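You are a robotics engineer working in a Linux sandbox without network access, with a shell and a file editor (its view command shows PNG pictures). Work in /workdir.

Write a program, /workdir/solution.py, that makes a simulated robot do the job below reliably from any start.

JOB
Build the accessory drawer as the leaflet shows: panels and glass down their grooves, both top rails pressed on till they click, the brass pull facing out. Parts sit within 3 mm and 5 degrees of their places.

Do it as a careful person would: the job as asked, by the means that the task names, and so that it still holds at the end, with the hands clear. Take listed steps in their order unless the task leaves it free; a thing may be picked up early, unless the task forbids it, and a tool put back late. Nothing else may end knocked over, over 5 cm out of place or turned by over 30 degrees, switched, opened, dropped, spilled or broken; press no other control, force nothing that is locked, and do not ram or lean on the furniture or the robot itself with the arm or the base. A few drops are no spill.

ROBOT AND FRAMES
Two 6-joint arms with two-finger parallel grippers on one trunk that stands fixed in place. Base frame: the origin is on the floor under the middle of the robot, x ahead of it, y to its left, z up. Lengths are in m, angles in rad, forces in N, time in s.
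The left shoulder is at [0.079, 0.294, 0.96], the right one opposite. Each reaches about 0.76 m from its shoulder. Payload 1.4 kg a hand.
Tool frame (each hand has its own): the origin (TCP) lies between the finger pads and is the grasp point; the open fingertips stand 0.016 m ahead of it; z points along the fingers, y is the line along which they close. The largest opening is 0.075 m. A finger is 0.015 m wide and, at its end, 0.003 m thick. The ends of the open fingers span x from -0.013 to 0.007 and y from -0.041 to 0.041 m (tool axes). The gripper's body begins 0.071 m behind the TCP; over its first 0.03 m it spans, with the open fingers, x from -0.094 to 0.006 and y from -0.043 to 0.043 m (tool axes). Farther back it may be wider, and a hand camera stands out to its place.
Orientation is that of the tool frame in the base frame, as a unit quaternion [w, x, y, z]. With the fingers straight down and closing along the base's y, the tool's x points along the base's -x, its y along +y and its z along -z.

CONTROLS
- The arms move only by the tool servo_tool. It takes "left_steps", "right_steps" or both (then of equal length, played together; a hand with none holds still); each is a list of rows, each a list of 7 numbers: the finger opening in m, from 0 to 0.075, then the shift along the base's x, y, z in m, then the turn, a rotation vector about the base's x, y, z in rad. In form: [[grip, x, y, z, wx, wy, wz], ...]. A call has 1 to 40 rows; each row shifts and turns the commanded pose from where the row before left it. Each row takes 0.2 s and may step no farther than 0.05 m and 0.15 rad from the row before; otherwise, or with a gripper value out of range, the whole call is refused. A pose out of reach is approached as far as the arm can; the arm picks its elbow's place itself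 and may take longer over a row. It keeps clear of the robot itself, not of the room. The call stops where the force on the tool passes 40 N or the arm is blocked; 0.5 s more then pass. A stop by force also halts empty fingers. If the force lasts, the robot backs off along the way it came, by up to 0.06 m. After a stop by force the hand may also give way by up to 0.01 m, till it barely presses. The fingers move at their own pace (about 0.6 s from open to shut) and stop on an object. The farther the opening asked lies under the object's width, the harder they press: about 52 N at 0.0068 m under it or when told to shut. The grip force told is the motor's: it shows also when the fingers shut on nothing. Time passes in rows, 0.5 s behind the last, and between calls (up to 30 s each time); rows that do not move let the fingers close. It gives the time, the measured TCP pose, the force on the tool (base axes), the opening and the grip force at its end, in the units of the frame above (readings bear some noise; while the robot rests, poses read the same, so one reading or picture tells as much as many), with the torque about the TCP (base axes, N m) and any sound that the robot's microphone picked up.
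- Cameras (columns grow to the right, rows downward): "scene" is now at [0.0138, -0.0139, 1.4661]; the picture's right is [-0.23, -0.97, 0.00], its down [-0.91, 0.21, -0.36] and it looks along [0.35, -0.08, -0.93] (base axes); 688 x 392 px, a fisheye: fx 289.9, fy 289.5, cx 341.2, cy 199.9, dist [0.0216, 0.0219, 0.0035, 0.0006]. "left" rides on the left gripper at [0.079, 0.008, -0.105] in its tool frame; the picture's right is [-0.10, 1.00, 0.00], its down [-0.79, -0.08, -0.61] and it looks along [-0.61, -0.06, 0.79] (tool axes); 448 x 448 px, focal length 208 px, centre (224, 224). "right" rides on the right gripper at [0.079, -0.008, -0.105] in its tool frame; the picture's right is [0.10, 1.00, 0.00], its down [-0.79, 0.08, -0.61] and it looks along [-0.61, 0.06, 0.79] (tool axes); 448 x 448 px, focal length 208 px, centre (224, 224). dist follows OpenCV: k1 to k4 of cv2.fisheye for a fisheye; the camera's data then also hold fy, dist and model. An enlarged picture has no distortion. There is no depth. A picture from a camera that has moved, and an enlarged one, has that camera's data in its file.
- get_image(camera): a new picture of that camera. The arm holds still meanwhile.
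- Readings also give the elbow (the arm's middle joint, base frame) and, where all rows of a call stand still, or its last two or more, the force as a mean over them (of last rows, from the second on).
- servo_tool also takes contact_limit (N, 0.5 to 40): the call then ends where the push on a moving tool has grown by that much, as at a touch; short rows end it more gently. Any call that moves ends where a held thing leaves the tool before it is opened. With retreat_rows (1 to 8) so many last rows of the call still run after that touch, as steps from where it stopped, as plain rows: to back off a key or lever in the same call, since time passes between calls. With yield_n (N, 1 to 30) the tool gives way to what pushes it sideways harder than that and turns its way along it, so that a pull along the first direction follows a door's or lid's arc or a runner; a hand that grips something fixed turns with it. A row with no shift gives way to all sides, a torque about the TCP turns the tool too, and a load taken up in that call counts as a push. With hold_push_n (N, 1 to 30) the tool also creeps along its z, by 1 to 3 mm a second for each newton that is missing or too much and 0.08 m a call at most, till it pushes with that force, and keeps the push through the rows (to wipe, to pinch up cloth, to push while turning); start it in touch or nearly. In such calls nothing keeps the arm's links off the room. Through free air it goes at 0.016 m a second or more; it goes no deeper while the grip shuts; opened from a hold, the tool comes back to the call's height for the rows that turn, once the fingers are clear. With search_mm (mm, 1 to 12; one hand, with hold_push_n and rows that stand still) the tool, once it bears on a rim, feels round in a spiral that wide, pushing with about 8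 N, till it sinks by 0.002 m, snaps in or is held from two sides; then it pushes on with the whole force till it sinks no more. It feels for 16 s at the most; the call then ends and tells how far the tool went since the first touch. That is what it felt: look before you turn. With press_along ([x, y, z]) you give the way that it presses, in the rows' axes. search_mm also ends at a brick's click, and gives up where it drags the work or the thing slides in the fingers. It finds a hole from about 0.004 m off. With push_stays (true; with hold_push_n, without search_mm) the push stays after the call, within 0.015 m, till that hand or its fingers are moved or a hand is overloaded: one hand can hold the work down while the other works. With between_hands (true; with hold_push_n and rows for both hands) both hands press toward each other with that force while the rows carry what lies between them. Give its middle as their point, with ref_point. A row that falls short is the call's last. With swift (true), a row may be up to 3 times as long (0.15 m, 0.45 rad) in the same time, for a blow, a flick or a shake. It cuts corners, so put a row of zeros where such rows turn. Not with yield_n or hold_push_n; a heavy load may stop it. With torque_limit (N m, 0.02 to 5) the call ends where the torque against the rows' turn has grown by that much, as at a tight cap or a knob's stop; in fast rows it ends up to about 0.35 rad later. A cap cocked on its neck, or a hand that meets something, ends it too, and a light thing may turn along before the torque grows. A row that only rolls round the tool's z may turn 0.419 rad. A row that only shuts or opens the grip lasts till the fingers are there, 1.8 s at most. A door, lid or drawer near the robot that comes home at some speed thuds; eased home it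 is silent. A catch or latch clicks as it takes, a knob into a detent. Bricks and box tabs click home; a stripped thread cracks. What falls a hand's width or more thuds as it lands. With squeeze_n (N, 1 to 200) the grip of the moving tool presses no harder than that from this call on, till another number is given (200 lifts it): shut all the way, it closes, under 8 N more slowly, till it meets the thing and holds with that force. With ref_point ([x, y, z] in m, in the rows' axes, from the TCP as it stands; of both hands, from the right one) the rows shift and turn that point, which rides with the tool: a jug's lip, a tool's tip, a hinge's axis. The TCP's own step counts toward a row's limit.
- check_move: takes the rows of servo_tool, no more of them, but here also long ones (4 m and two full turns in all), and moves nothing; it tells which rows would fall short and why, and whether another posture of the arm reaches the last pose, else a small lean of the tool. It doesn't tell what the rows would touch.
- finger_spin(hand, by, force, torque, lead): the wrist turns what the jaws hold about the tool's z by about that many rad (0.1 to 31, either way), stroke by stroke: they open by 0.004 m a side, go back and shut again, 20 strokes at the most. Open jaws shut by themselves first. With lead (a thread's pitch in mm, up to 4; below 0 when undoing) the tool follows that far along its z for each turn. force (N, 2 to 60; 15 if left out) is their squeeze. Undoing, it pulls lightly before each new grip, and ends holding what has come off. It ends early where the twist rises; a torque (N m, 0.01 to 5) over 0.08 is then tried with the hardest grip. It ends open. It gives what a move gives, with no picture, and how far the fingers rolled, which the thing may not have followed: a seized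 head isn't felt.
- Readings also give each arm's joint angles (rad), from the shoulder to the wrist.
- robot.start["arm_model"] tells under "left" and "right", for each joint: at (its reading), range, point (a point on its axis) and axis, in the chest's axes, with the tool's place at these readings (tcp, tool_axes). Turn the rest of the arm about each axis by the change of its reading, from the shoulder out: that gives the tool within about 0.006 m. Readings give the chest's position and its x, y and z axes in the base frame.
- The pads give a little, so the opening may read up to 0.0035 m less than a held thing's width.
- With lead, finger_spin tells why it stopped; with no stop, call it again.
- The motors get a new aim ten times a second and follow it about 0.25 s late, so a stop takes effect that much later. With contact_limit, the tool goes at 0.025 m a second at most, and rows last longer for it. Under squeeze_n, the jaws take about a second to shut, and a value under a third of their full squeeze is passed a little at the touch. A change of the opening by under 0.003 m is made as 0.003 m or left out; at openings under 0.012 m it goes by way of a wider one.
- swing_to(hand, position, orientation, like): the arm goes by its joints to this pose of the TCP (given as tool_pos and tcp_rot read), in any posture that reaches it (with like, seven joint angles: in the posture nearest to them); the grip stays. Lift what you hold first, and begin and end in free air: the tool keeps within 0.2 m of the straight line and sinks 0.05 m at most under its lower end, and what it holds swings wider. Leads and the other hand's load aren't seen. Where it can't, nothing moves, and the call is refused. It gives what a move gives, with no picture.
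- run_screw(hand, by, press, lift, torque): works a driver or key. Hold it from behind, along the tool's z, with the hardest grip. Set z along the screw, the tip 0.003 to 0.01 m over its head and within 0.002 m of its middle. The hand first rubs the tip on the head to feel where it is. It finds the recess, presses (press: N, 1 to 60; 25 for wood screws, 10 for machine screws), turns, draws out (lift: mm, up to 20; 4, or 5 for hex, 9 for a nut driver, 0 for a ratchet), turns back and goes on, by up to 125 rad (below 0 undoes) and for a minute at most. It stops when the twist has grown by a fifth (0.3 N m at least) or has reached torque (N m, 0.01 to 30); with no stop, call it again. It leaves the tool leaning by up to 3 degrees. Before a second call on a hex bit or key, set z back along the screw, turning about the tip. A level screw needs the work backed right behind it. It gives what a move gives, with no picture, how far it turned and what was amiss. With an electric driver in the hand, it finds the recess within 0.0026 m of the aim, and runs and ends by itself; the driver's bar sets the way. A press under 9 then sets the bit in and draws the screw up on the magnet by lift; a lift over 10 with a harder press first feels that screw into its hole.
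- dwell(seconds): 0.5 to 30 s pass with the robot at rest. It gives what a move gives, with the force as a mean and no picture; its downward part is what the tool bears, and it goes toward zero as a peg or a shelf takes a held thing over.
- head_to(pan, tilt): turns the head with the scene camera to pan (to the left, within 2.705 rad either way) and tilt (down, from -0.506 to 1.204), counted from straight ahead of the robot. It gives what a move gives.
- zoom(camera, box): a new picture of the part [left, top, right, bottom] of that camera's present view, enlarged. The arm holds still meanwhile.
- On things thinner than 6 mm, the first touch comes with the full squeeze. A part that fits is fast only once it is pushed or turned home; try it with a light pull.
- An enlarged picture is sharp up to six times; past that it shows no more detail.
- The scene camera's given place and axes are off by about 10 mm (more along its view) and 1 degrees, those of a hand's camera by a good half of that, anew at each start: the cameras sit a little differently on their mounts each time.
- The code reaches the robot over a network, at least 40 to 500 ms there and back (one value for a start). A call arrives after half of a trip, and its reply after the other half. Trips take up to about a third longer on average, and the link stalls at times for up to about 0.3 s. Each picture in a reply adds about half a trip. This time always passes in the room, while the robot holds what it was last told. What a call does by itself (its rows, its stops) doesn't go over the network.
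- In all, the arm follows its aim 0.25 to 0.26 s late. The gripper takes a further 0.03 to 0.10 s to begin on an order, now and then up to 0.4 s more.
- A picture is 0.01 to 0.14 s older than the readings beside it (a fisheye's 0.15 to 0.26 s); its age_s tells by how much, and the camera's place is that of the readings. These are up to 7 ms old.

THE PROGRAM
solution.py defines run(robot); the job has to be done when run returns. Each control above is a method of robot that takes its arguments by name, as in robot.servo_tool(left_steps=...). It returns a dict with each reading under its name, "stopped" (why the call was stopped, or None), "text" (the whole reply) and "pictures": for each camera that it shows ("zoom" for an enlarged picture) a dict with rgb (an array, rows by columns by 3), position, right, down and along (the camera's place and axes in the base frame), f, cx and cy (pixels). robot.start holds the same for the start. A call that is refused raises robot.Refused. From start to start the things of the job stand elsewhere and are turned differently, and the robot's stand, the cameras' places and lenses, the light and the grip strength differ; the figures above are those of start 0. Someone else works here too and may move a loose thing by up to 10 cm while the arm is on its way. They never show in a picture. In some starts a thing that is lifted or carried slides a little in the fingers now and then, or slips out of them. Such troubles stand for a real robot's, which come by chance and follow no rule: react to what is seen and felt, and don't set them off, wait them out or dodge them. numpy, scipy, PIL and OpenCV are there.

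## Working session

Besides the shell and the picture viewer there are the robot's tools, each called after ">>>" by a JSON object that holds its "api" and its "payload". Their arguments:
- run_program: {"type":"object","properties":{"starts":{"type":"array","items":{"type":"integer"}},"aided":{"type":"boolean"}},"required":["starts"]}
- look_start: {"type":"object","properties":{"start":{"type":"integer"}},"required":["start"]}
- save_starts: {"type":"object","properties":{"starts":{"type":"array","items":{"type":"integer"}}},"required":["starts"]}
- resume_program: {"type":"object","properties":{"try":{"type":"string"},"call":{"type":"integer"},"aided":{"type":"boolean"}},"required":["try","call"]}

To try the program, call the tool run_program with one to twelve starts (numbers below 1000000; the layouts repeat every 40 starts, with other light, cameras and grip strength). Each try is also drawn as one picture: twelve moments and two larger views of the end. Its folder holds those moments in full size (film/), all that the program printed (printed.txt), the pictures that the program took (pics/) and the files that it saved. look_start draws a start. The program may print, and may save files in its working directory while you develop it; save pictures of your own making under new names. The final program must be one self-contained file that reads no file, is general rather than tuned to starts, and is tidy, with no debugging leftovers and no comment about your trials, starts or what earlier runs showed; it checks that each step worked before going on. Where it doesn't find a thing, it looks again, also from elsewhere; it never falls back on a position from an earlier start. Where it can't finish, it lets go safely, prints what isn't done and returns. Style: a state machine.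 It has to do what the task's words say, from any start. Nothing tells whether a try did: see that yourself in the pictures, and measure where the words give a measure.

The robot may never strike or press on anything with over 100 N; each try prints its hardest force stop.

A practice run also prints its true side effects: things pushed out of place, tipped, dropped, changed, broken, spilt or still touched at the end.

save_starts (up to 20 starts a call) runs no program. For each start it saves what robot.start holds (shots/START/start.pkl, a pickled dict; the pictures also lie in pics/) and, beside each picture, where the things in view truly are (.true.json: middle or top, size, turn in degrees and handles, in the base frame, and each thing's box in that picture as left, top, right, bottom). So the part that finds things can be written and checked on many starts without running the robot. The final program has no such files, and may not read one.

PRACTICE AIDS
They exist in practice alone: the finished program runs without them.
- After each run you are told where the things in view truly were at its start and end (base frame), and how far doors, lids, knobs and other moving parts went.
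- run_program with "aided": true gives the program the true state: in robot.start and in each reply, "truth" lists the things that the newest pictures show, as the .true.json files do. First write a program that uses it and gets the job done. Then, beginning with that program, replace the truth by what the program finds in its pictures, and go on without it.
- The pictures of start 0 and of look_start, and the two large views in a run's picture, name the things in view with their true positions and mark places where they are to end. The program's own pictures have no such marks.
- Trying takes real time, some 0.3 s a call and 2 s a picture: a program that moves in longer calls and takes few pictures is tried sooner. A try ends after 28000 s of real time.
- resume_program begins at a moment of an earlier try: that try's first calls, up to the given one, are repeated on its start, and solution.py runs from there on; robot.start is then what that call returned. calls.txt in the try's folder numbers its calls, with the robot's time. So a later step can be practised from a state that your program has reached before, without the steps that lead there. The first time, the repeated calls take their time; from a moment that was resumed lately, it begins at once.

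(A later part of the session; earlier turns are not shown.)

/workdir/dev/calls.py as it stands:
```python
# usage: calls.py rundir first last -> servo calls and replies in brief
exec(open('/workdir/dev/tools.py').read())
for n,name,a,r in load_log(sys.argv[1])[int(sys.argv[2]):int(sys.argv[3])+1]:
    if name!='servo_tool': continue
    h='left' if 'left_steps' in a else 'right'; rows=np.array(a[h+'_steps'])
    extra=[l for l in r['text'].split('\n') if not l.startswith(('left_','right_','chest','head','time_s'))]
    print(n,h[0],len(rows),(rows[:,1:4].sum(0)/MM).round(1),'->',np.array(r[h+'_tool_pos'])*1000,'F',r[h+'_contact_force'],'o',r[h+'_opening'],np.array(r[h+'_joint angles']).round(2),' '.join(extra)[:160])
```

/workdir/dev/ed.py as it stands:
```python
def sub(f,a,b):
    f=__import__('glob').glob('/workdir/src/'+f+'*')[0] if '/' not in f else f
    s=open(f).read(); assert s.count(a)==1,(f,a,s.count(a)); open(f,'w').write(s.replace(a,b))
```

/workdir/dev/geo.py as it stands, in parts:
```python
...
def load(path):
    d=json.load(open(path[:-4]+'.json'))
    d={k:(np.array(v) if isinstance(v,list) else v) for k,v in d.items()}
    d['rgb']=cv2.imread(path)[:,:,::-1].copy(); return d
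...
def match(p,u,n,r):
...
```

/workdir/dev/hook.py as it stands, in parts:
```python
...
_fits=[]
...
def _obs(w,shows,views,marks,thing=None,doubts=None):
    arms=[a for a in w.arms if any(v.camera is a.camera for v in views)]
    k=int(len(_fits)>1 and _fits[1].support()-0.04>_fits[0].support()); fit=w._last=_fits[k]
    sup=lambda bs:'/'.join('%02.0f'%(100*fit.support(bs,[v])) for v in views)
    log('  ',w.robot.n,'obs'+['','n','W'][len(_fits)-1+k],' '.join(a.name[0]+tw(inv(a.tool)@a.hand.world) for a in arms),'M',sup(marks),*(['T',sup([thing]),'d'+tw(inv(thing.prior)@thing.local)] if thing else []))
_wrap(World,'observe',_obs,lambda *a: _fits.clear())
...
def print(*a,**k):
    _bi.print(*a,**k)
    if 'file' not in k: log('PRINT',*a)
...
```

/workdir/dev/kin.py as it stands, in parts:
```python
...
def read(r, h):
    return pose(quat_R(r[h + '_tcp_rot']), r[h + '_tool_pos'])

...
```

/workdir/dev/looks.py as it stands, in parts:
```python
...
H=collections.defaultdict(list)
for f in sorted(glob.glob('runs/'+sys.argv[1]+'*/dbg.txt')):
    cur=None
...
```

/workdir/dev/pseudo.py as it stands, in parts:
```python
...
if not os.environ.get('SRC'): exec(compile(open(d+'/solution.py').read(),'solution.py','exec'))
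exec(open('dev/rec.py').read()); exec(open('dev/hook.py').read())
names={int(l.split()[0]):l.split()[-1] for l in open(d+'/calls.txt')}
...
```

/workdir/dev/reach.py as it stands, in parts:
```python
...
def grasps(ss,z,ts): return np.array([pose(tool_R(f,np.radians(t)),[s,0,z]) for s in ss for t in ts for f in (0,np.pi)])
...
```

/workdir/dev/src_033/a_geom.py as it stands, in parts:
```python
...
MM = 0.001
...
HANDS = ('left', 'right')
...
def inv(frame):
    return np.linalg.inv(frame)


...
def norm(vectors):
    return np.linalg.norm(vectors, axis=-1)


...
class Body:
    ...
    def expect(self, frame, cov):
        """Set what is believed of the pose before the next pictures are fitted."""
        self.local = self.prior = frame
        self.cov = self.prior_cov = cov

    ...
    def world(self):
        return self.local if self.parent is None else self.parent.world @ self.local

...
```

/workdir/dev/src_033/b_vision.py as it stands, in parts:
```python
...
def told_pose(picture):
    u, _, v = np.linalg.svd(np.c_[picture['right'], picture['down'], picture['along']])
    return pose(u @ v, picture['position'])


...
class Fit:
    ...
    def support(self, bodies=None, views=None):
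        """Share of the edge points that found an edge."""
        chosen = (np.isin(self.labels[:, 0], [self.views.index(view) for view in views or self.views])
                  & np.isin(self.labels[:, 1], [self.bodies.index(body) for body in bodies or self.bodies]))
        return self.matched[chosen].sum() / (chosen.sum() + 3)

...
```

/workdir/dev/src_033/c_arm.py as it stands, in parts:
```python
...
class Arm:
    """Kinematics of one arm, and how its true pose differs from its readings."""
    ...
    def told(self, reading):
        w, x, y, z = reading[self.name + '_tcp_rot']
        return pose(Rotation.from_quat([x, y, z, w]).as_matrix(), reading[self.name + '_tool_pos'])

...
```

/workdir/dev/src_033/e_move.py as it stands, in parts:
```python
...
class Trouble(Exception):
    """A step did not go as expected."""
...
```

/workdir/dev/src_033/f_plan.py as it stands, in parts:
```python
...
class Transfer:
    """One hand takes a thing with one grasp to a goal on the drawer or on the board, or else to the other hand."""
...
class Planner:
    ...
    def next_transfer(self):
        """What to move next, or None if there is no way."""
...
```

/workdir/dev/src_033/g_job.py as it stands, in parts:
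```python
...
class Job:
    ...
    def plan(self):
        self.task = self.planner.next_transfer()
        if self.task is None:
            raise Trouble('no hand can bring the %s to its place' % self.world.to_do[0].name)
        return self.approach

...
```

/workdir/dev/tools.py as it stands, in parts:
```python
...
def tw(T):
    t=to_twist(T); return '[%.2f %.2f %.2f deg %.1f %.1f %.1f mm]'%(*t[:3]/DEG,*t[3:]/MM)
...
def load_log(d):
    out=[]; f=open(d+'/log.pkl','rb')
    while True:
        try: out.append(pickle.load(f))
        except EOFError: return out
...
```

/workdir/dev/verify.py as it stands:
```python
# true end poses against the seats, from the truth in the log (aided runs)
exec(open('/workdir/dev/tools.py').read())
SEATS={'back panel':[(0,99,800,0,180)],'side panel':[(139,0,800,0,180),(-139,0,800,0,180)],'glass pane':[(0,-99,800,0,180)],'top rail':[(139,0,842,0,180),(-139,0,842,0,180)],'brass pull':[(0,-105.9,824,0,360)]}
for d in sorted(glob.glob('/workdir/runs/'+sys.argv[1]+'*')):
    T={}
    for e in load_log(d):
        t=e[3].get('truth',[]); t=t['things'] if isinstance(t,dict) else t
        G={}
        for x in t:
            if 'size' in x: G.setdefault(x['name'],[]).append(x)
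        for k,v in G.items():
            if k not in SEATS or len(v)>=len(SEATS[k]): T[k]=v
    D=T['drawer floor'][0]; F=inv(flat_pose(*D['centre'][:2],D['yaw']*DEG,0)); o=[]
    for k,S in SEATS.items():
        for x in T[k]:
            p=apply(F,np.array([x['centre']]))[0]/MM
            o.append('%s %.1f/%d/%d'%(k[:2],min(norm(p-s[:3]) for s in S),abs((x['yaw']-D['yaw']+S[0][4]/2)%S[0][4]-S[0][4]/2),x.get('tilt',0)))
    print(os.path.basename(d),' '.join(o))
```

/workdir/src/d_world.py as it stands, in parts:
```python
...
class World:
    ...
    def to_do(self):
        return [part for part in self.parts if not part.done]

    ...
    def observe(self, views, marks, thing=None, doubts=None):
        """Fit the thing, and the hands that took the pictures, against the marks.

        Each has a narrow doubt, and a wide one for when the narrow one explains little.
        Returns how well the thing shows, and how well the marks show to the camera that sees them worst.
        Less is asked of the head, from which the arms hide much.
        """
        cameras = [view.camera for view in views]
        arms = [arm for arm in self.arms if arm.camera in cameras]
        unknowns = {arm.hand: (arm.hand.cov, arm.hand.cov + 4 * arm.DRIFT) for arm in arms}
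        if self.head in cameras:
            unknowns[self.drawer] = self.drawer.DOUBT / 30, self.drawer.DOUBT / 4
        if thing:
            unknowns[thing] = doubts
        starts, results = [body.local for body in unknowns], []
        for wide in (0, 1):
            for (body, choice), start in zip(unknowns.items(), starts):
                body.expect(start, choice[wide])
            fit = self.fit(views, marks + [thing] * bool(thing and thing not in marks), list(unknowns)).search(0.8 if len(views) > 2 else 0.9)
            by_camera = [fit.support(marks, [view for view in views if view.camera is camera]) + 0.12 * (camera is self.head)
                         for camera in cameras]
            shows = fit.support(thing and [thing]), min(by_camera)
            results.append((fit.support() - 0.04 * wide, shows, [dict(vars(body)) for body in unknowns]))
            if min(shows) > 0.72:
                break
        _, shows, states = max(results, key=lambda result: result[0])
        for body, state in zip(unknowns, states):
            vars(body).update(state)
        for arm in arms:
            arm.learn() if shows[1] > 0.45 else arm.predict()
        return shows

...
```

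View /tmp/a.png

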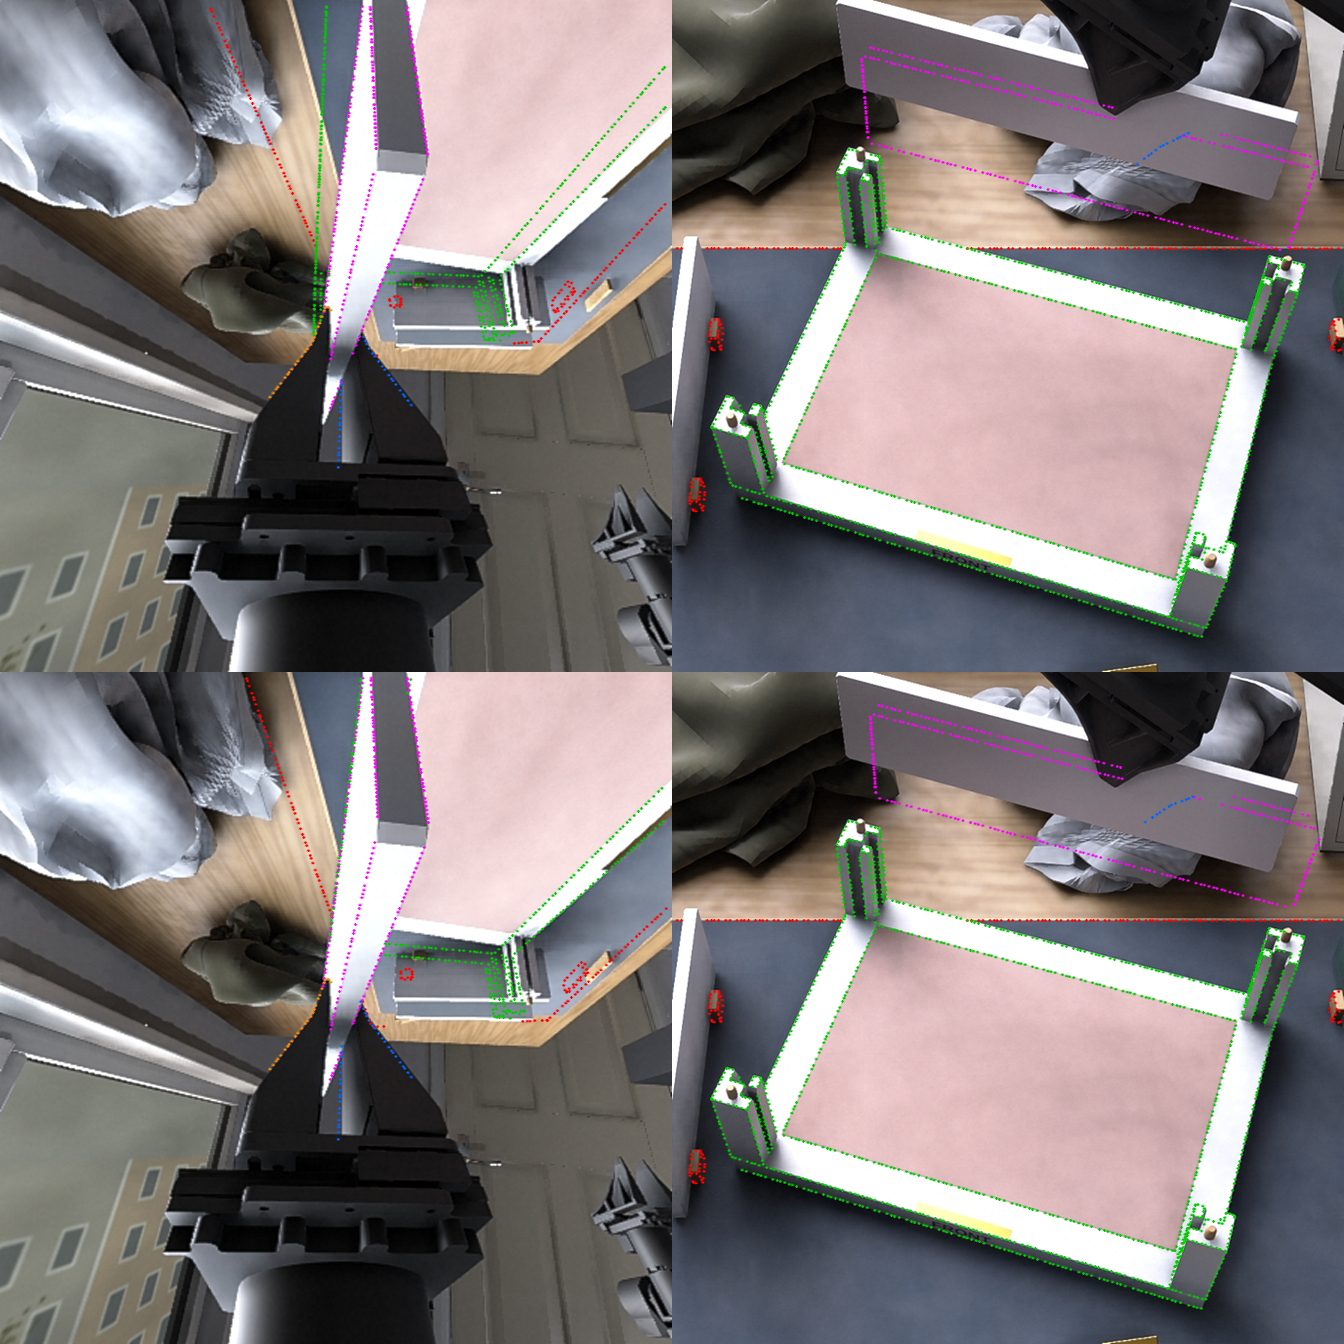

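```bash
cd /workdir && export OMP_NUM_THREADS=1 && python3 dev/calls.py runs/034_start108 70 96 | cut -c1-260 && cat > /tmp/t.py <<'E'
exec(open('/workdir/dev/tools.py').read())
D=[]
for d in sorted(glob.glob('runs/02[89]_*')+glob.glob('runs/03[24]*')):
    L=load_log(d); st=L[0][3]; arms={h:Arm(h,st) for h in HANDS}
    mount={h:inv(arms[h].told(st))@told_pose(st['pictures'][h]) for h in HANDS}; last=st
    for n,name,a,r in L[1:]:
        if name=='servo_tool' and 'left_tool_pos' in r: last=r
        if name in('zoom','get_image') and a['camera'] in HANDS:
            h=a['camera']; p=list(r['pictures'].values())[0]
            e=norm(np.array(p['position'])-(arms[h].told(last)@mount[h])[:3,3])/MM
            D.append(e)
            if e>4: print(d,n,name,h,'%.1f'%e,np.round(last[h+'_joint angles'],2))
print(len(D),np.percentile(D,[50,90,99,99.9]))
L=load_log('runs/034_start108'); print(L[76][3].keys(),L[77][3].keys()); print(L[76][3]['text'][:600]); print(L[75][3]['text'][:900])
E
python3 /tmp/t.py | tail -60
```

```text
71 r 2 [0. 0. 0.] -> [ 398.2 -310.7  799.3] F [0.4, 0.1, 0.6] o 0.0074 [-0.04  0.29  0.    2.3   0.11  1.52 -0.06] right joints allow a turn about the tool's z of: [2.094, -2.094]
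72 r 6 [ 0.5 -0.1 34.9] -> [ 391.9 -310.4  826.9] F [0.9, 0.4, -1.8] o 0.0074 [-0.04  0.21  0.    2.26  0.26  1.52 -0.06] right joints allow a turn about the tool's z of: [2.094, -2.094]
75 r 21 [150.4 223.5  90.7] -> [543.2 -90.7 913.7] F [7.3, 3.3, -1.9] o 0.0074 [ 0.34  1.12  0.    0.38  1.41  1.16 -0.87] right joints allow a turn about the tool's z of: [0.0, -1.047]
79 l 23 [ 318.  -438.9  -69.7] -> [456.9  91.1 926.2] F [-0.4, 0.2, 0.2] o 0.0749 [ 0.28  0.2   0.    2.2  -0.25  0.91 -0.35] left joints allow a turn about the tool's z of: [1.745, -2.443]
88 r 5 [  4.1  -2.  -10. ] -> [547.2 -90.7 904.2] F [-11.8, -3.1, -3.3] o 0.0074 [ 0.33  1.04  0.    0.57  1.27  1.13 -0.88] right joints allow a turn about the tool's z of: [0.175, -1.047]
92 r 4 [ 1.8 -1.6  0.1] -> [550.1 -91.9 903.4] F [-2.2, -0.4, -2.9] o 0.0074 [ 0.32  1.02  0.    0.63  1.22  1.12 -0.88] right joints allow a turn about the tool's z of: [0.349, -1.047]
96 r 4 [-2.8 -1.4 -5.2] -> [548.6 -92.3 900.8] F [0.3, 0.5, -2.6] o 0.0074 [ 0.32  0.99  0.    0.69  1.18  1.13 -0.88] right joints allow a turn about the tool's z of: [0.349, -1.047]
7228 [1.045 1.807 2.236 2.473]
dict_keys(['stopped', 'text', 'taken', 'truth', 'pictures']) dict_keys(['stopped', 'text', '4.62 times; it has an f, cx and cy of its own', 'truth', 'pictures'])
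taken
time_s: 148.7
left_tool_pos: [0.1377, 0.5294, 0.9927]
left_tcp_rot: [0.176, -0.568, 0.793, 0.133]
left_contact_force: [0.4, 1.5, -0.6]
left_wrist_torque: [0.01, 0.01, -0.05]
left_opening: 0.0419
left_grip_force: 0.1
left_joint angles: [-1.236, -0.36, 0.0, 2.086, 0.97, 1.585, 0.005]
left_elbow: [0.0359, 0.2311, 1.207]
right_tool_pos: [0.5432, -0.0907, 0.9137]
right_tcp_rot: [0.163, -0.573, 0.786, 0.166]
right_contact_force: [7.3, 3.3, -1.9]
right_wrist_torque: [-0.07, 0.13, -0.04]
right_opening: 0.0074
right_grip_force: 59.4
right_joint angles: [0.34, 1.117, 0.0, 0.38, 1.41, 1.159, -0.871]
right_elbow: [0.302, -0.214, 1.0761]
right joints allow a turn about the tool's z of: [0.0, -1.047]
chest position: [-0.0, -0.0001, 0.96]
chest axes: [[1.0, 0.0, 0.0], [0.0, 1.0, 0.0], [0.0, 0.0, 1.0]]
head pan, tilt: [0.0, 1.059]
```

```bash
cd /workdir && export OMP_NUM_THREADS=1 && cat > /tmp/t.py <<'E'
exec(open('/workdir/dev/tools.py').read())
import re
rows=[]
for d in sorted(glob.glob('runs/02[4-9]_*')+glob.glob('runs/03[24]*')):
    L=load_log(d); last=None; J={}
    for n,name,a,r in L:
        if 'left_joint angles' in r: last=r
        J[n]=last
    st=''
    for l in open(d+'/dbg.txt'):
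        m=re.match(r'\d+ \d+s (\w+)',l)
        if m: st=m[1]
        m=re.match(r'\s+(\d+) obs(\w?) ([lr])\[([^\]]*)\] M (\S+) T (\S+)',l)
        if m and st=='CARRY':
            h='left' if m[3]=='l' else 'right'; e=np.array(m[4].replace('|',' ').split(),float); q=J[int(m[1])][h+'_joint angles']
            rows.append((q[3],q[4],norm(e[:3]),norm(e[3:]),int(m[6].split('/')[-1]),m[2]!=''))
            if q[3]<0.62 or norm(e[3:])>34: print(d[5:],l.strip()[:75],np.round(q,2)[[3,4]])
R=np.array(rows)
for a in np.arange(0.3,2.6,0.25):
    m=(R[:,0]>=a)&(R[:,0]<a+0.25)
    if m.any(): print('%.2f n=%d deg %.1f mm %.1f max %.1f  head<40: %d second tier %d'%(a,m.sum(),R[m,2].mean(),R[m,3].mean(),R[m,3].max(),(R[m,4]<40).sum(),R[m,5].sum()))
E
python3 /tmp/t.py | tail -60
```

```text
024_start64 200 obs l[-5.8 6.2 2.9|15.9 37.0 14.8] M 88/79 T 96/67 d[-0.1 -0.1 0.1|1.4  [0.96 0.85]
024_start64 238 obs l[-5.4 6.1 3.2|16.3 36.7 14.5] M 85/78 T 85/00 d[0.0 0.1 -0.1|0.0 - [0.96 0.84]
025_start0 148 obs l[-0.4 -1.0 -2.2|9.1 -7.1 -5.5] M 84/91 T 79/96 d[0.0 0.3 0.1|0.7 0 [0.48 1.09]
028_start75 77 obs r[1.6 -2.3 1.3|-4.8 6.3 -0.9] M 86/91 T 95/96 d[-0.2 0.0 0.0|-1.4 -0 [0.59 1.04]
029_start83 75 obs r[-1.0 1.4 -0.7|0.0 4.4 2.5] M 89/92 T 94/97 d[-0.1 -0.2 -0.2|0.5 0. [0.55 1.52]
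032_start96 340 obs r[2.3 -0.8 1.4|12.4 -3.3 -8.0] M 82/84 T 90/96 d[0.3 -0.2 0.0|-0.1  [0.59 1.38]
034_start108 77 obsn r[4.4 -2.4 -1.2|7.5 -2.7 -15.6] M 71/64 T 95/08 d[-0.1 -0.2 -0.2|0. [0.38 1.41]
0.30 n=3 deg 3.2 mm 11.8 max 17.5  head<40: 1 second tier 1
0.55 n=37 deg 3.6 mm 10.1 max 19.3  head<40: 1 second tier 8
0.80 n=122 deg 3.2 mm 11.2 max 42.9  head<40: 7 second tier 18
1.05 n=95 deg 3.5 mm 11.9 max 25.8  head<40: 3 second tier 12
1.30 n=36 deg 3.5 mm 10.9 max 26.2  head<40: 7 second tier 7
1.55 n=52 deg 3.5 mm 11.5 max 31.9  head<40: 5 second tier 8
1.80 n=32 deg 3.7 mm 10.8 max 28.1  head<40: 1 second tier 4
2.05 n=34 deg 3.2 mm 11.9 max 19.2  head<40: 5 second tier 5
2.30 n=6 deg 3.7 mm 10.1 max 15.6  head<40: 3 second tier 3
2.55 n=2 deg 2.8 mm 6.5 max 8.2  head<40: 0 second tier 0
```

```bash
cd /workdir && export OMP_NUM_THREADS=1 && python3 - <<'E'
exec(open('dev/ed.py').read())
sub('d_','''        Each has a narrow doubt, and a wide one for when the narrow one explains little.''','''        Each has a narrow doubt, and wider ones for when the narrow one explains little.''')
sub('d_','''{arm.hand: (arm.hand.cov, arm.hand.cov + 4 * arm.DRIFT) for arm in arms}''','''{arm.hand: [arm.hand.cov + times * arm.DRIFT for times in (0, 4, 25)] for arm in arms}''')
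sub('d_','''        for wide in (0, 1):
            for (body, choice), start in zip(unknowns.items(), starts):
                body.expect(start, choice[wide])
''','''        for wide, enough in enumerate((0.72, 0.6, 0)):
            for (body, choices), start in zip(unknowns.items(), starts):
                body.expect(start, choices[min(wide, len(choices) - 1)])
''')
sub('d_','''            if min(shows) > 0.72:
                break
        _, shows, states = max(results, key=lambda result: result[0])
''','''            _, shows, states = max(results, key=lambda result: result[0])
            if min(shows) > enough:
                break
''')
sub('g_','''        self.task = self.planner.next_transfer()
        if self.task is None:
            raise Trouble('no hand can bring the %s to its place' % self.world.to_do[0].name)
''','''        self.task, part = self.planner.next_transfer(), self.world.to_do[0]
        if self.task is None:
            part.failures.append(Transfer(part, None, self.planner.grasps[part], 0))
            raise Trouble('no hand can bring the %s to its place' % part.name)
''')
s=open('dev/hook.py').read()
s=s.replace("k=int(len(_fits)>1 and _fits[1].support()-0.04>_fits[0].support())","k=int(np.argmax([f.support()-0.04*i for i,f in enumerate(_fits)]))").replace("['','n','W'][len(_fits)-1+k]","['','nW','mwX'][len(_fits)-1][k:k+1]")
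open('dev/hook.py','w').write(s)
E
grep -n "runs_on" src/d_world.py; cat > /tmp/t.py <<'E'
exec(open('/workdir/dev/tools.py').read())
w,a,task=pickle.load(open('/tmp/at_108_77.pkl','rb')); arm=task.arm; t=time.time()
print(w.observe(*a),tw(inv(arm.tool)@arm.hand.world),time.time()-t)
E
python3 /tmp/t.py; dev/mk 2>&1 | tail -1
```

```text
399:    def runs_on(self, part, views):
411:                support -= max(self.runs_on(part, views) - 0.4, 0)
(np.float64(0.948892674616695), np.float64(0.9148936170212766)) [7.96 -3.31 -2.80 deg -19.9 -0.2 -29.6 mm] 3.4760007858276367
```

>>> {"api": "run_program", "payload": {"starts": [110,113,114,115,116,117,118,119,120,121,122,123], "aided": true}}

```text
start 110: the program ran to its end; ended at 582 s after 476 calls; force stops 0; side effects: none; picture: runs/035_start110/film.png
truly, at the start (base frame, m): drawer floor middle [0.37, -0.1, 0.796], turned -90.0 degrees; side panel middle [0.4, 0.115, 0.784], turned -90.0 degrees; side panel middle [0.4, 0.18, 0.784], turned -90.0 degrees; back panel middle [0.37, -0.38, 0.784], turned 0.0 degrees; glass pane middle [0.37, -0.315, 0.784], turned 0.0 degrees; brass pull middle [0.206, 0.231, 0.756], turned -101.0 degrees; top rail middle [0.421, 0.318, 0.754], turned 101.0 degrees; top rail middle [0.389, -0.463, 0.76], turned -69.0 degrees; grey work board middle [0.37, -0.1, 0.752], turned -90.0 degrees; olive lounge shorts middle [0.699, 0.135, 0.77], its own corners (two of the hem, then the upper outer ends) [[0.748, 0.126, 0.741], [0.744, 0.237, 0.741], [0.627, 0.26, 0.744], [0.602, 0.118, 0.743]], the middle of its top edge [0.676, 0.216, 0.741], 19% lying open
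truly, at the end (base frame, m): drawer floor middle [0.37, -0.1, 0.796], turned -90.0 degrees; side panel middle [0.371, -0.238, 0.8], turned -90.0 degrees; side panel middle [0.369, 0.04, 0.8], turned -90.0 degrees; back panel middle [0.47, -0.099, 0.8], turned 90.0 degrees; glass pane middle [0.271, -0.1, 0.8], turned 90.0 degrees; brass pull middle [0.264, -0.1, 0.824], turned -90.0 degrees; top rail middle [0.37, 0.039, 0.842], turned 90.0 degrees; top rail middle [0.37, -0.239, 0.842], turned -90.0 degrees
carry: the right arm was stopped: stopped in row 5 (right hand): the held thing left the tool; the commanded pose is now the measured one
The drawer is built.

start 113: the program ran to its end; ended at 786 s after 511 calls; force stops 0; side effects: none; picture: runs/035_start113/film.png
truly, at the start (base frame, m): drawer floor middle [0.475, -0.072, 0.796], turned -89.0 degrees; side panel middle [0.501, 0.143, 0.784], turned -89.0 degrees; side panel middle [0.5, 0.208, 0.784], turned -89.0 degrees; back panel middle [0.48, -0.352, 0.784], turned 1.0 degrees; glass pane middle [0.479, -0.287, 0.784], turned 1.0 degrees; brass pull middle [0.327, 0.061, 0.756], turned 125.0 degrees; top rail middle [0.536, 0.32, 0.754], turned -111.0 degrees; top rail middle [0.482, -0.518, 0.755], turned 35.0 degrees; grey work board middle [0.475, -0.072, 0.752], turned -89.0 degrees
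truly, at the end (base frame, m): drawer floor middle [0.425, -0.077, 0.796], turned -131.0 degrees; side panel middle [0.518, 0.027, 0.8], turned -132.0 degrees; back panel middle [0.5, -0.142, 0.8], turned 49.0 degrees; glass pane middle [0.35, -0.012, 0.8], turned 49.0 degrees; brass pull middle [0.345, -0.007, 0.824], turned -131.0 degrees; top rail middle [0.517, 0.027, 0.842], turned -131.0 degrees; top rail middle [0.333, -0.181, 0.842], turned 49.0 degrees
The drawer is built.

start 114: the program ran to its end; ended at 581 s after 496 calls; force stops 0; side effects: none; picture: runs/035_start114/film.png
truly, at the start (base frame, m): drawer floor middle [0.422, -0.106, 0.796], turned -165.0 degrees; side panel middle [0.452, 0.07, 0.784], turned -89.0 degrees; side panel middle [0.451, 0.135, 0.784], turned -89.0 degrees; back panel middle [0.431, -0.426, 0.784], turned 1.0 degrees; glass pane middle [0.429, -0.361, 0.784], turned 1.0 degrees; brass pull middle [0.312, 0.142, 0.756], turned -178.0 degrees; top rail middle [0.495, 0.226, 0.761], turned 90.0 degrees; top rail middle [0.354, -0.514, 0.761], turned 76.0 degrees; grey work board middle [0.426, -0.146, 0.752], turned -89.0 degrees
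truly, at the end (base frame, m): drawer floor middle [0.381, -0.145, 0.796], turned 166.0 degrees; side panel middle [0.516, -0.179, 0.8], turned -14.0 degrees; side panel middle [0.246, -0.112, 0.8], turned 166.0 degrees; back panel middle [0.356, -0.241, 0.8], turned -14.0 degrees; glass pane middle [0.405, -0.048, 0.8], turned -14.0 degrees; brass pull middle [0.406, -0.042, 0.824], turned 166.0 degrees; top rail middle [0.246, -0.112, 0.842], turned -14.0 degrees; top rail middle [0.516, -0.178, 0.842], turned 166.0 degrees
The drawer is built.

start 115: the program ran to its end; ended at 660 s after 504 calls; force stops 0; side effects: none; picture: runs/035_start115/film.png
truly, at the start (base frame, m): drawer floor middle [0.519, 0.052, 0.796], turned -86.0 degrees; side panel middle [0.55, 0.24, 0.784], turned -90.0 degrees; side panel middle [0.55, 0.305, 0.784], turned -90.0 degrees; back panel middle [0.517, -0.255, 0.784], turned 0.0 degrees; glass pane middle [0.517, -0.19, 0.784], turned 0.0 degrees; brass pull middle [0.352, 0.088, 0.756], turned 162.0 degrees; top rail middle [0.609, 0.418, 0.754], turned -116.0 degrees; top rail middle [0.474, -0.418, 0.754], turned 114.0 degrees
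truly, at the end (base frame, m): drawer floor middle [0.519, 0.023, 0.796], turned -129.0 degrees; side panel middle [0.432, -0.086, 0.8], turned -128.0 degrees; side panel middle [0.607, 0.131, 0.8], turned -129.0 degrees; back panel middle [0.597, -0.039, 0.8], turned 52.0 degrees; glass pane middle [0.442, 0.085, 0.8], turned 52.0 degrees; brass pull middle [0.437, 0.089, 0.824], turned -128.0 degrees; top rail middle [0.606, 0.131, 0.842], turned -128.0 degrees; top rail middle [0.433, -0.086, 0.842], turned 51.0 degrees
carry: the right arm was stopped: stopped in row 6 (right hand): the held thing left the tool; the commanded pose is now the measured one
The drawer is built.

start 116: the program ran to its end; ended at 656 s after 550 calls; force stops 0; side effects: none; picture: runs/035_start116/film.png
truly, at the start (base frame, m): drawer floor middle [0.477, -0.025, 0.796], turned 168.0 degrees; side panel middle [0.515, 0.159, 0.784], turned -92.0 degrees; side panel middle [0.518, 0.224, 0.784], turned -92.0 degrees; back panel middle [0.47, -0.335, 0.784], turned -2.0 degrees; glass pane middle [0.472, -0.27, 0.784], turned -2.0 degrees; brass pull middle [0.311, 0.187, 0.755], turned -122.0 degrees; top rail middle [0.502, 0.392, 0.755], turned -144.0 degrees; top rail middle [0.504, -0.458, 0.759], turned -51.0 degrees; grey work board middle [0.479, -0.055, 0.752], turned -92.0 degrees
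truly, at the end (base frame, m): drawer floor middle [0.426, -0.056, 0.796], turned -131.0 degrees; side panel middle [0.518, 0.049, 0.8], turned -131.0 degrees; back panel middle [0.5, -0.121, 0.8], turned 49.0 degrees; glass pane middle [0.352, 0.01, 0.8], turned 49.0 degrees; brass pull middle [0.346, 0.014, 0.824], turned -131.0 degrees; top rail middle [0.518, 0.049, 0.842], turned -131.0 degrees; top rail middle [0.334, -0.16, 0.842], turned -132.0 degrees
The drawer is built.

start 117: the program ran to its end; ended at 969 s after 576 calls; force stops 0; side effects: none; picture: runs/035_start117/film.png
truly, at the start (base frame, m): drawer floor middle [0.569, -0.041, 0.796], turned 92.0 degrees; side panel middle [0.554, 0.197, 0.784], turned -89.0 degrees; side panel middle [0.553, 0.262, 0.784], turned -89.0 degrees; back panel middle [0.528, -0.298, 0.784], turned 1.0 degrees; glass pane middle [0.528, -0.233, 0.784], turned 1.0 degrees; brass pull middle [0.454, 0.388, 0.756], turned 117.0 degrees; top rail middle [0.522, 0.337, 0.762], turned -89.0 degrees; top rail middle [0.475, -0.396, 0.762], turned -81.0 degrees
truly, at the end (base frame, m): drawer floor middle [0.475, -0.017, 0.796], turned 152.0 degrees; side panel middle [0.352, 0.048, 0.8], turned -28.0 degrees; side panel middle [0.598, -0.083, 0.8], turned -28.0 degrees; back panel middle [0.43, -0.106, 0.8], turned 153.0 degrees; glass pane middle [0.522, 0.07, 0.8], turned 152.0 degrees; brass pull middle [0.525, 0.076, 0.824], turned 152.0 degrees; top rail middle [0.352, 0.047, 0.842], turned -28.0 degrees; top rail middle [0.598, -0.082, 0.842], turned -28.0 degrees
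grasp: the fingers did not shut squarely on the brass pull
The drawer is built.

start 118: the program ran to its end; ended at 647 s after 507 calls; force stops 0; side effects: none; picture: runs/035_start118/film.png
truly, at the start (base frame, m): drawer floor middle [0.403, -0.041, 0.796], turned 9.0 degrees; side panel middle [0.408, 0.125, 0.784], turned -89.0 degrees; side panel middle [0.408, 0.19, 0.784], turned -89.0 degrees; back panel middle [0.384, -0.37, 0.784], turned 1.0 degrees; glass pane middle [0.383, -0.305, 0.784], turned 1.0 degrees; brass pull middle [0.26, 0.261, 0.756], turned 98.0 degrees; top rail middle [0.402, 0.368, 0.746], turned -89.0 degrees; top rail middle [0.314, -0.507, 0.754], turned 85.0 degrees; grey work board middle [0.381, -0.09, 0.752], turned -89.0 degrees; white lounge t-shirt middle [0.688, -0.182, 0.784], its own corners (two of the hem, then the upper outer ends) [[0.782, -0.174, 0.743], [0.678, -0.2, 0.742], [0.769, -0.053, 0.752], [0.757, -0.242, 0.741]], the middle of its top edge [0.578, -0.15, 0.745], 12% lying open
truly, at the end (base frame, m): drawer floor middle [0.356, -0.089, 0.796], turned -100.0 degrees; side panel middle [0.333, -0.226, 0.8], turned -100.0 degrees; side panel middle [0.379, 0.048, 0.8], turned -100.0 degrees; back panel middle [0.454, -0.105, 0.8], turned 81.0 degrees; glass pane middle [0.258, -0.074, 0.8], turned 80.0 degrees; brass pull middle [0.251, -0.072, 0.824], turned -100.0 degrees; top rail middle [0.379, 0.048, 0.842], turned -99.0 degrees; top rail middle [0.333, -0.226, 0.842], turned 80.0 degrees
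The drawer is built.

start 119: the program ran to its end; ended at 964 s after 581 calls; force stops 0; side effects: none; picture: runs/035_start119/film.png
truly, at the start (base frame, m): drawer floor middle [0.418, -0.139, 0.796], turned -91.0 degrees; side panel middle [0.451, 0.076, 0.784], turned -91.0 degrees; side panel middle [0.452, 0.141, 0.784], turned -91.0 degrees; back panel middle [0.415, -0.419, 0.784], turned -1.0 degrees; glass pane middle [0.416, -0.354, 0.784], turned -1.0 degrees; brass pull middle [0.252, -0.16, 0.756], turned 163.0 degrees; top rail middle [0.511, 0.25, 0.76], turned 116.0 degrees; top rail middle [0.452, -0.572, 0.756], turned -21.0 degrees; grey work board middle [0.418, -0.139, 0.752], turned -91.0 degrees; white lounge t-shirt middle [0.738, -0.233, 0.784], its own corners (two of the hem, then the upper outer ends) [[0.832, -0.225, 0.743], [0.728, -0.251, 0.742], [0.819, -0.104, 0.752], [0.807, -0.292, 0.741]], the middle of its top edge [0.628, -0.201, 0.745], 12% lying open
truly, at the end (base frame, m): drawer floor middle [0.374, -0.135, 0.796], turned -89.0 degrees; side panel middle [0.377, -0.274, 0.8], turned -89.0 degrees; side panel middle [0.371, 0.004, 0.8], turned -89.0 degrees; back panel middle [0.473, -0.132, 0.8], turned 91.0 degrees; glass pane middle [0.274, -0.137, 0.8], turned -89.0 degrees; brass pull middle [0.267, -0.136, 0.824], turned -89.0 degrees; top rail middle [0.37, 0.004, 0.842], turned 91.0 degrees; top rail middle [0.377, -0.273, 0.842], turned 91.0 degrees
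carry: the right arm was stopped: stopped in row 15 (right hand): the held thing left the tool; the commanded pose is now the measured one
The drawer is built.

start 120: the program ran to its end; ended at 827 s after 584 calls; force stops 0; side effects: none; picture: runs/035_start120/film.png
truly, at the start (base frame, m): drawer floor middle [0.565, 0.002, 0.796], turned -85.0 degrees; side panel middle [0.561, 0.221, 0.784], turned -91.0 degrees; side panel middle [0.562, 0.286, 0.784], turned -91.0 degrees; back panel middle [0.525, -0.274, 0.784], turned -1.0 degrees; glass pane middle [0.526, -0.209, 0.784], turned -1.0 degrees; brass pull middle [0.369, 0.165, 0.756], turned 153.0 degrees; top rail middle [0.587, 0.441, 0.754], turned -157.0 degrees; top rail middle [0.532, -0.432, 0.754], turned 68.0 degrees; grey work board middle [0.529, 0.006, 0.752], turned -91.0 degrees
truly, at the end (base frame, m): drawer floor middle [0.534, 0.0, 0.796], turned -123.0 degrees; side panel middle [0.458, -0.117, 0.8], turned -123.0 degrees; side panel middle [0.611, 0.116, 0.8], turned -123.0 degrees; back panel middle [0.617, -0.054, 0.8], turned 57.0 degrees; glass pane middle [0.451, 0.054, 0.8], turned 57.0 degrees; brass pull middle [0.445, 0.058, 0.824], turned -123.0 degrees; top rail middle [0.61, 0.116, 0.842], turned -123.0 degrees; top rail middle [0.458, -0.116, 0.842], turned 57.0 degrees
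lift: the right arm was stopped: stopped in row 5 (right hand): the held thing left the tool; the commanded pose is now the measured one
carry: the left arm was stopped: stopped in row 6 (left hand): the held thing left the tool; the commanded pose is now the measured one
lift: the left arm was stopped: stopped in row 6 (left hand): the held thing left the tool; the commanded pose is now the measured one
The drawer is built.

start 121: the program ran to its end; ended at 791 s after 518 calls; force stops 0; side effects: none; picture: runs/035_start121/film.png
truly, at the start (base frame, m): drawer floor middle [0.478, -0.057, 0.796], turned -87.0 degrees; side panel middle [0.458, 0.181, 0.784], turned -89.0 degrees; side panel middle [0.457, 0.246, 0.784], turned -89.0 degrees; back panel middle [0.437, -0.314, 0.784], turned 1.0 degrees; glass pane middle [0.436, -0.249, 0.784], turned 1.0 degrees; brass pull middle [0.256, -0.067, 0.755], turned -118.0 degrees; top rail middle [0.423, 0.38, 0.757], turned 125.0 degrees; top rail middle [0.444, -0.435, 0.759], turned 61.0 degrees; grey work board middle [0.432, -0.034, 0.752], turned -89.0 degrees
truly, at the end (base frame, m): drawer floor middle [0.38, -0.037, 0.796], turned -124.0 degrees; side panel middle [0.304, -0.153, 0.8], turned -124.0 degrees; side panel middle [0.458, 0.078, 0.8], turned -124.0 degrees; back panel middle [0.463, -0.091, 0.8], turned 56.0 degrees; glass pane middle [0.297, 0.017, 0.8], turned 56.0 degrees; brass pull middle [0.292, 0.022, 0.824], turned -124.0 degrees; top rail middle [0.457, 0.079, 0.842], turned 56.0 degrees; top rail middle [0.303, -0.152, 0.842], turned 56.0 degrees
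The drawer is built.

start 122: the program ran to its end; ended at 817 s after 488 calls; force stops 0; side effects: none; picture: runs/035_start122/film.png
truly, at the start (base frame, m): drawer floor middle [0.423, -0.042, 0.796], turned -91.0 degrees; side panel middle [0.458, 0.172, 0.784], turned -91.0 degrees; side panel middle [0.46, 0.237, 0.784], turned -91.0 degrees; back panel middle [0.416, -0.322, 0.784], turned -1.0 degrees; glass pane middle [0.418, -0.257, 0.784], turned -1.0 degrees; brass pull middle [0.32, 0.222, 0.756], turned -78.0 degrees; top rail middle [0.44, 0.322, 0.762], turned 76.0 degrees; top rail middle [0.446, -0.467, 0.756], turned -121.0 degrees; grey work board middle [0.423, -0.042, 0.752], turned -91.0 degrees
truly, at the end (base frame, m): drawer floor middle [0.4, -0.041, 0.796], turned -127.0 degrees; side panel middle [0.316, -0.152, 0.8], turned -127.0 degrees; side panel middle [0.485, 0.069, 0.8], turned -127.0 degrees; back panel middle [0.48, -0.1, 0.8], turned 53.0 degrees; glass pane middle [0.321, 0.018, 0.8], turned 53.0 degrees; brass pull middle [0.316, 0.023, 0.824], turned -127.0 degrees; top rail middle [0.485, 0.069, 0.842], turned 53.0 degrees; top rail middle [0.316, -0.152, 0.842], turned -127.0 degrees
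The drawer is built.

start 123: the program ran to its end; ended at 574 s after 471 calls; force stops 0; side effects: none; picture: runs/035_start123/film.png
truly, at the start (base frame, m): drawer floor middle [0.425, -0.141, 0.796], turned -91.0 degrees; side panel middle [0.457, 0.074, 0.784], turned -91.0 degrees; side panel middle [0.458, 0.139, 0.784], turned -91.0 degrees; back panel middle [0.422, -0.421, 0.784], turned -1.0 degrees; glass pane middle [0.423, -0.356, 0.784], turned -1.0 degrees; brass pull middle [0.269, -0.2, 0.756], turned -47.0 degrees; top rail middle [0.426, 0.286, 0.756], turned 124.0 degrees; top rail middle [0.386, -0.567, 0.754], turned 62.0 degrees; grey work board middle [0.425, -0.141, 0.752], turned -91.0 degrees
truly, at the end (base frame, m): drawer floor middle [0.421, -0.139, 0.796], turned -48.0 degrees; side panel middle [0.513, -0.242, 0.8], turned -48.0 degrees; side panel middle [0.329, -0.034, 0.8], turned -48.0 degrees; back panel middle [0.494, -0.071, 0.8], turned -48.0 degrees; glass pane middle [0.347, -0.204, 0.8], turned -48.0 degrees; brass pull middle [0.342, -0.209, 0.824], turned -48.0 degrees; top rail middle [0.328, -0.035, 0.842], turned 132.0 degrees; top rail middle [0.514, -0.242, 0.842], turned 132.0 degrees
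The drawer is built.
```

```bash
cd /workdir && export OMP_NUM_THREADS=1 && cp -r src dev/src_035 && python3 dev/verify.py 035 | cut -c1-200; grep -H "obs[mwX] " runs/035_*/dbg.txt | cut -c10-150 | head -40
```

```text
035_start110 ba 1.4/0/0 si 1.4/0/0 si 1.4/0/0 gl 0.0/0/0 to 0.0/0/0 to 0.0/0/0 br 0.1/0/3
035_start113 ba 0.3/0/0 si 0.2/0/0 si 2.0/1/0 gl 0.3/0/0 to 1.2/0/0 to 1.2/0/0 br 0.5/0/3
035_start114 ba 1.1/0/0 si 0.4/0/0 si 0.6/0/0 gl 0.9/0/0 to 0.6/0/0 to 0.6/0/0 br 0.7/0/3
035_start115 ba 1.1/1/0 si 1.1/1/0 si 0.5/0/0 gl 0.3/1/0 to 0.5/1/0 to 1.8/0/0 br 0.7/1/3
035_start116 ba 0.7/0/0 si 0.9/0/0 si 0.8/0/0 gl 1.3/0/1 to 0.8/0/0 to 1.2/1/0 br 0.5/0/4
035_start117 ba 2.2/1/0 si 0.4/0/0 si 0.8/0/0 gl 0.7/0/0 to 1.3/0/0 to 0.4/0/0 br 0.6/0/3
035_start118 ba 1.3/1/0 si 1.1/0/0 si 1.1/0/0 gl 2.2/0/0 to 1.1/1/0 to 1.1/0/0 br 1.6/0/3
035_start119 ba 1.3/0/0 si 0.6/0/0 si 0.6/0/0 gl 1.1/0/1 to 1.6/0/0 to 1.1/0/0 br 1.4/0/4
035_start120 ba 0.1/0/0 si 0.5/0/0 si 1.4/0/0 gl 0.1/0/0 to 0.6/0/0 to 0.6/0/0 br 0.4/0/4
035_start121 ba 1.6/0/0 si 1.9/0/0 si 0.4/0/0 gl 1.6/0/1 to 1.1/0/0 to 0.8/0/0 br 0.3/0/4
035_start122 ba 1.1/0/0 si 0.3/0/0 si 1.7/0/0 gl 0.6/0/0 to 1.7/0/0 to 0.3/0/0 br 0.6/0/3
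035_start123 ba 1.8/0/0 si 1.1/0/0 si 2.0/0/0 gl 1.3/0/0 to 0.7/0/0 to 0.3/0/0 br 0.9/0/3
start117/dbg.txt:   489 obsm l[0.5 -0.5 3.0|-17.5 14.4 4.3] M 84/95 T 47/49 d[-1.1 -0.0 -0.0|-0.5 -0.4 -0.0]
start117/dbg.txt:   492 obsm l[0.5 -0.5 2.8|-16.1 15.0 4.4] M 90/97 T 46/46 d[0.4 -0.0 0.1|-0.7 -1.8 0.8]
start120/dbg.txt:   532 obsm l[-0.4 -1.1 -1.1|-3.3 -5.1 0.6] M 78/83/88 T 55/62/54 d[-0.0 0.9 -0.1|0.2 0.1 -1.1]
```

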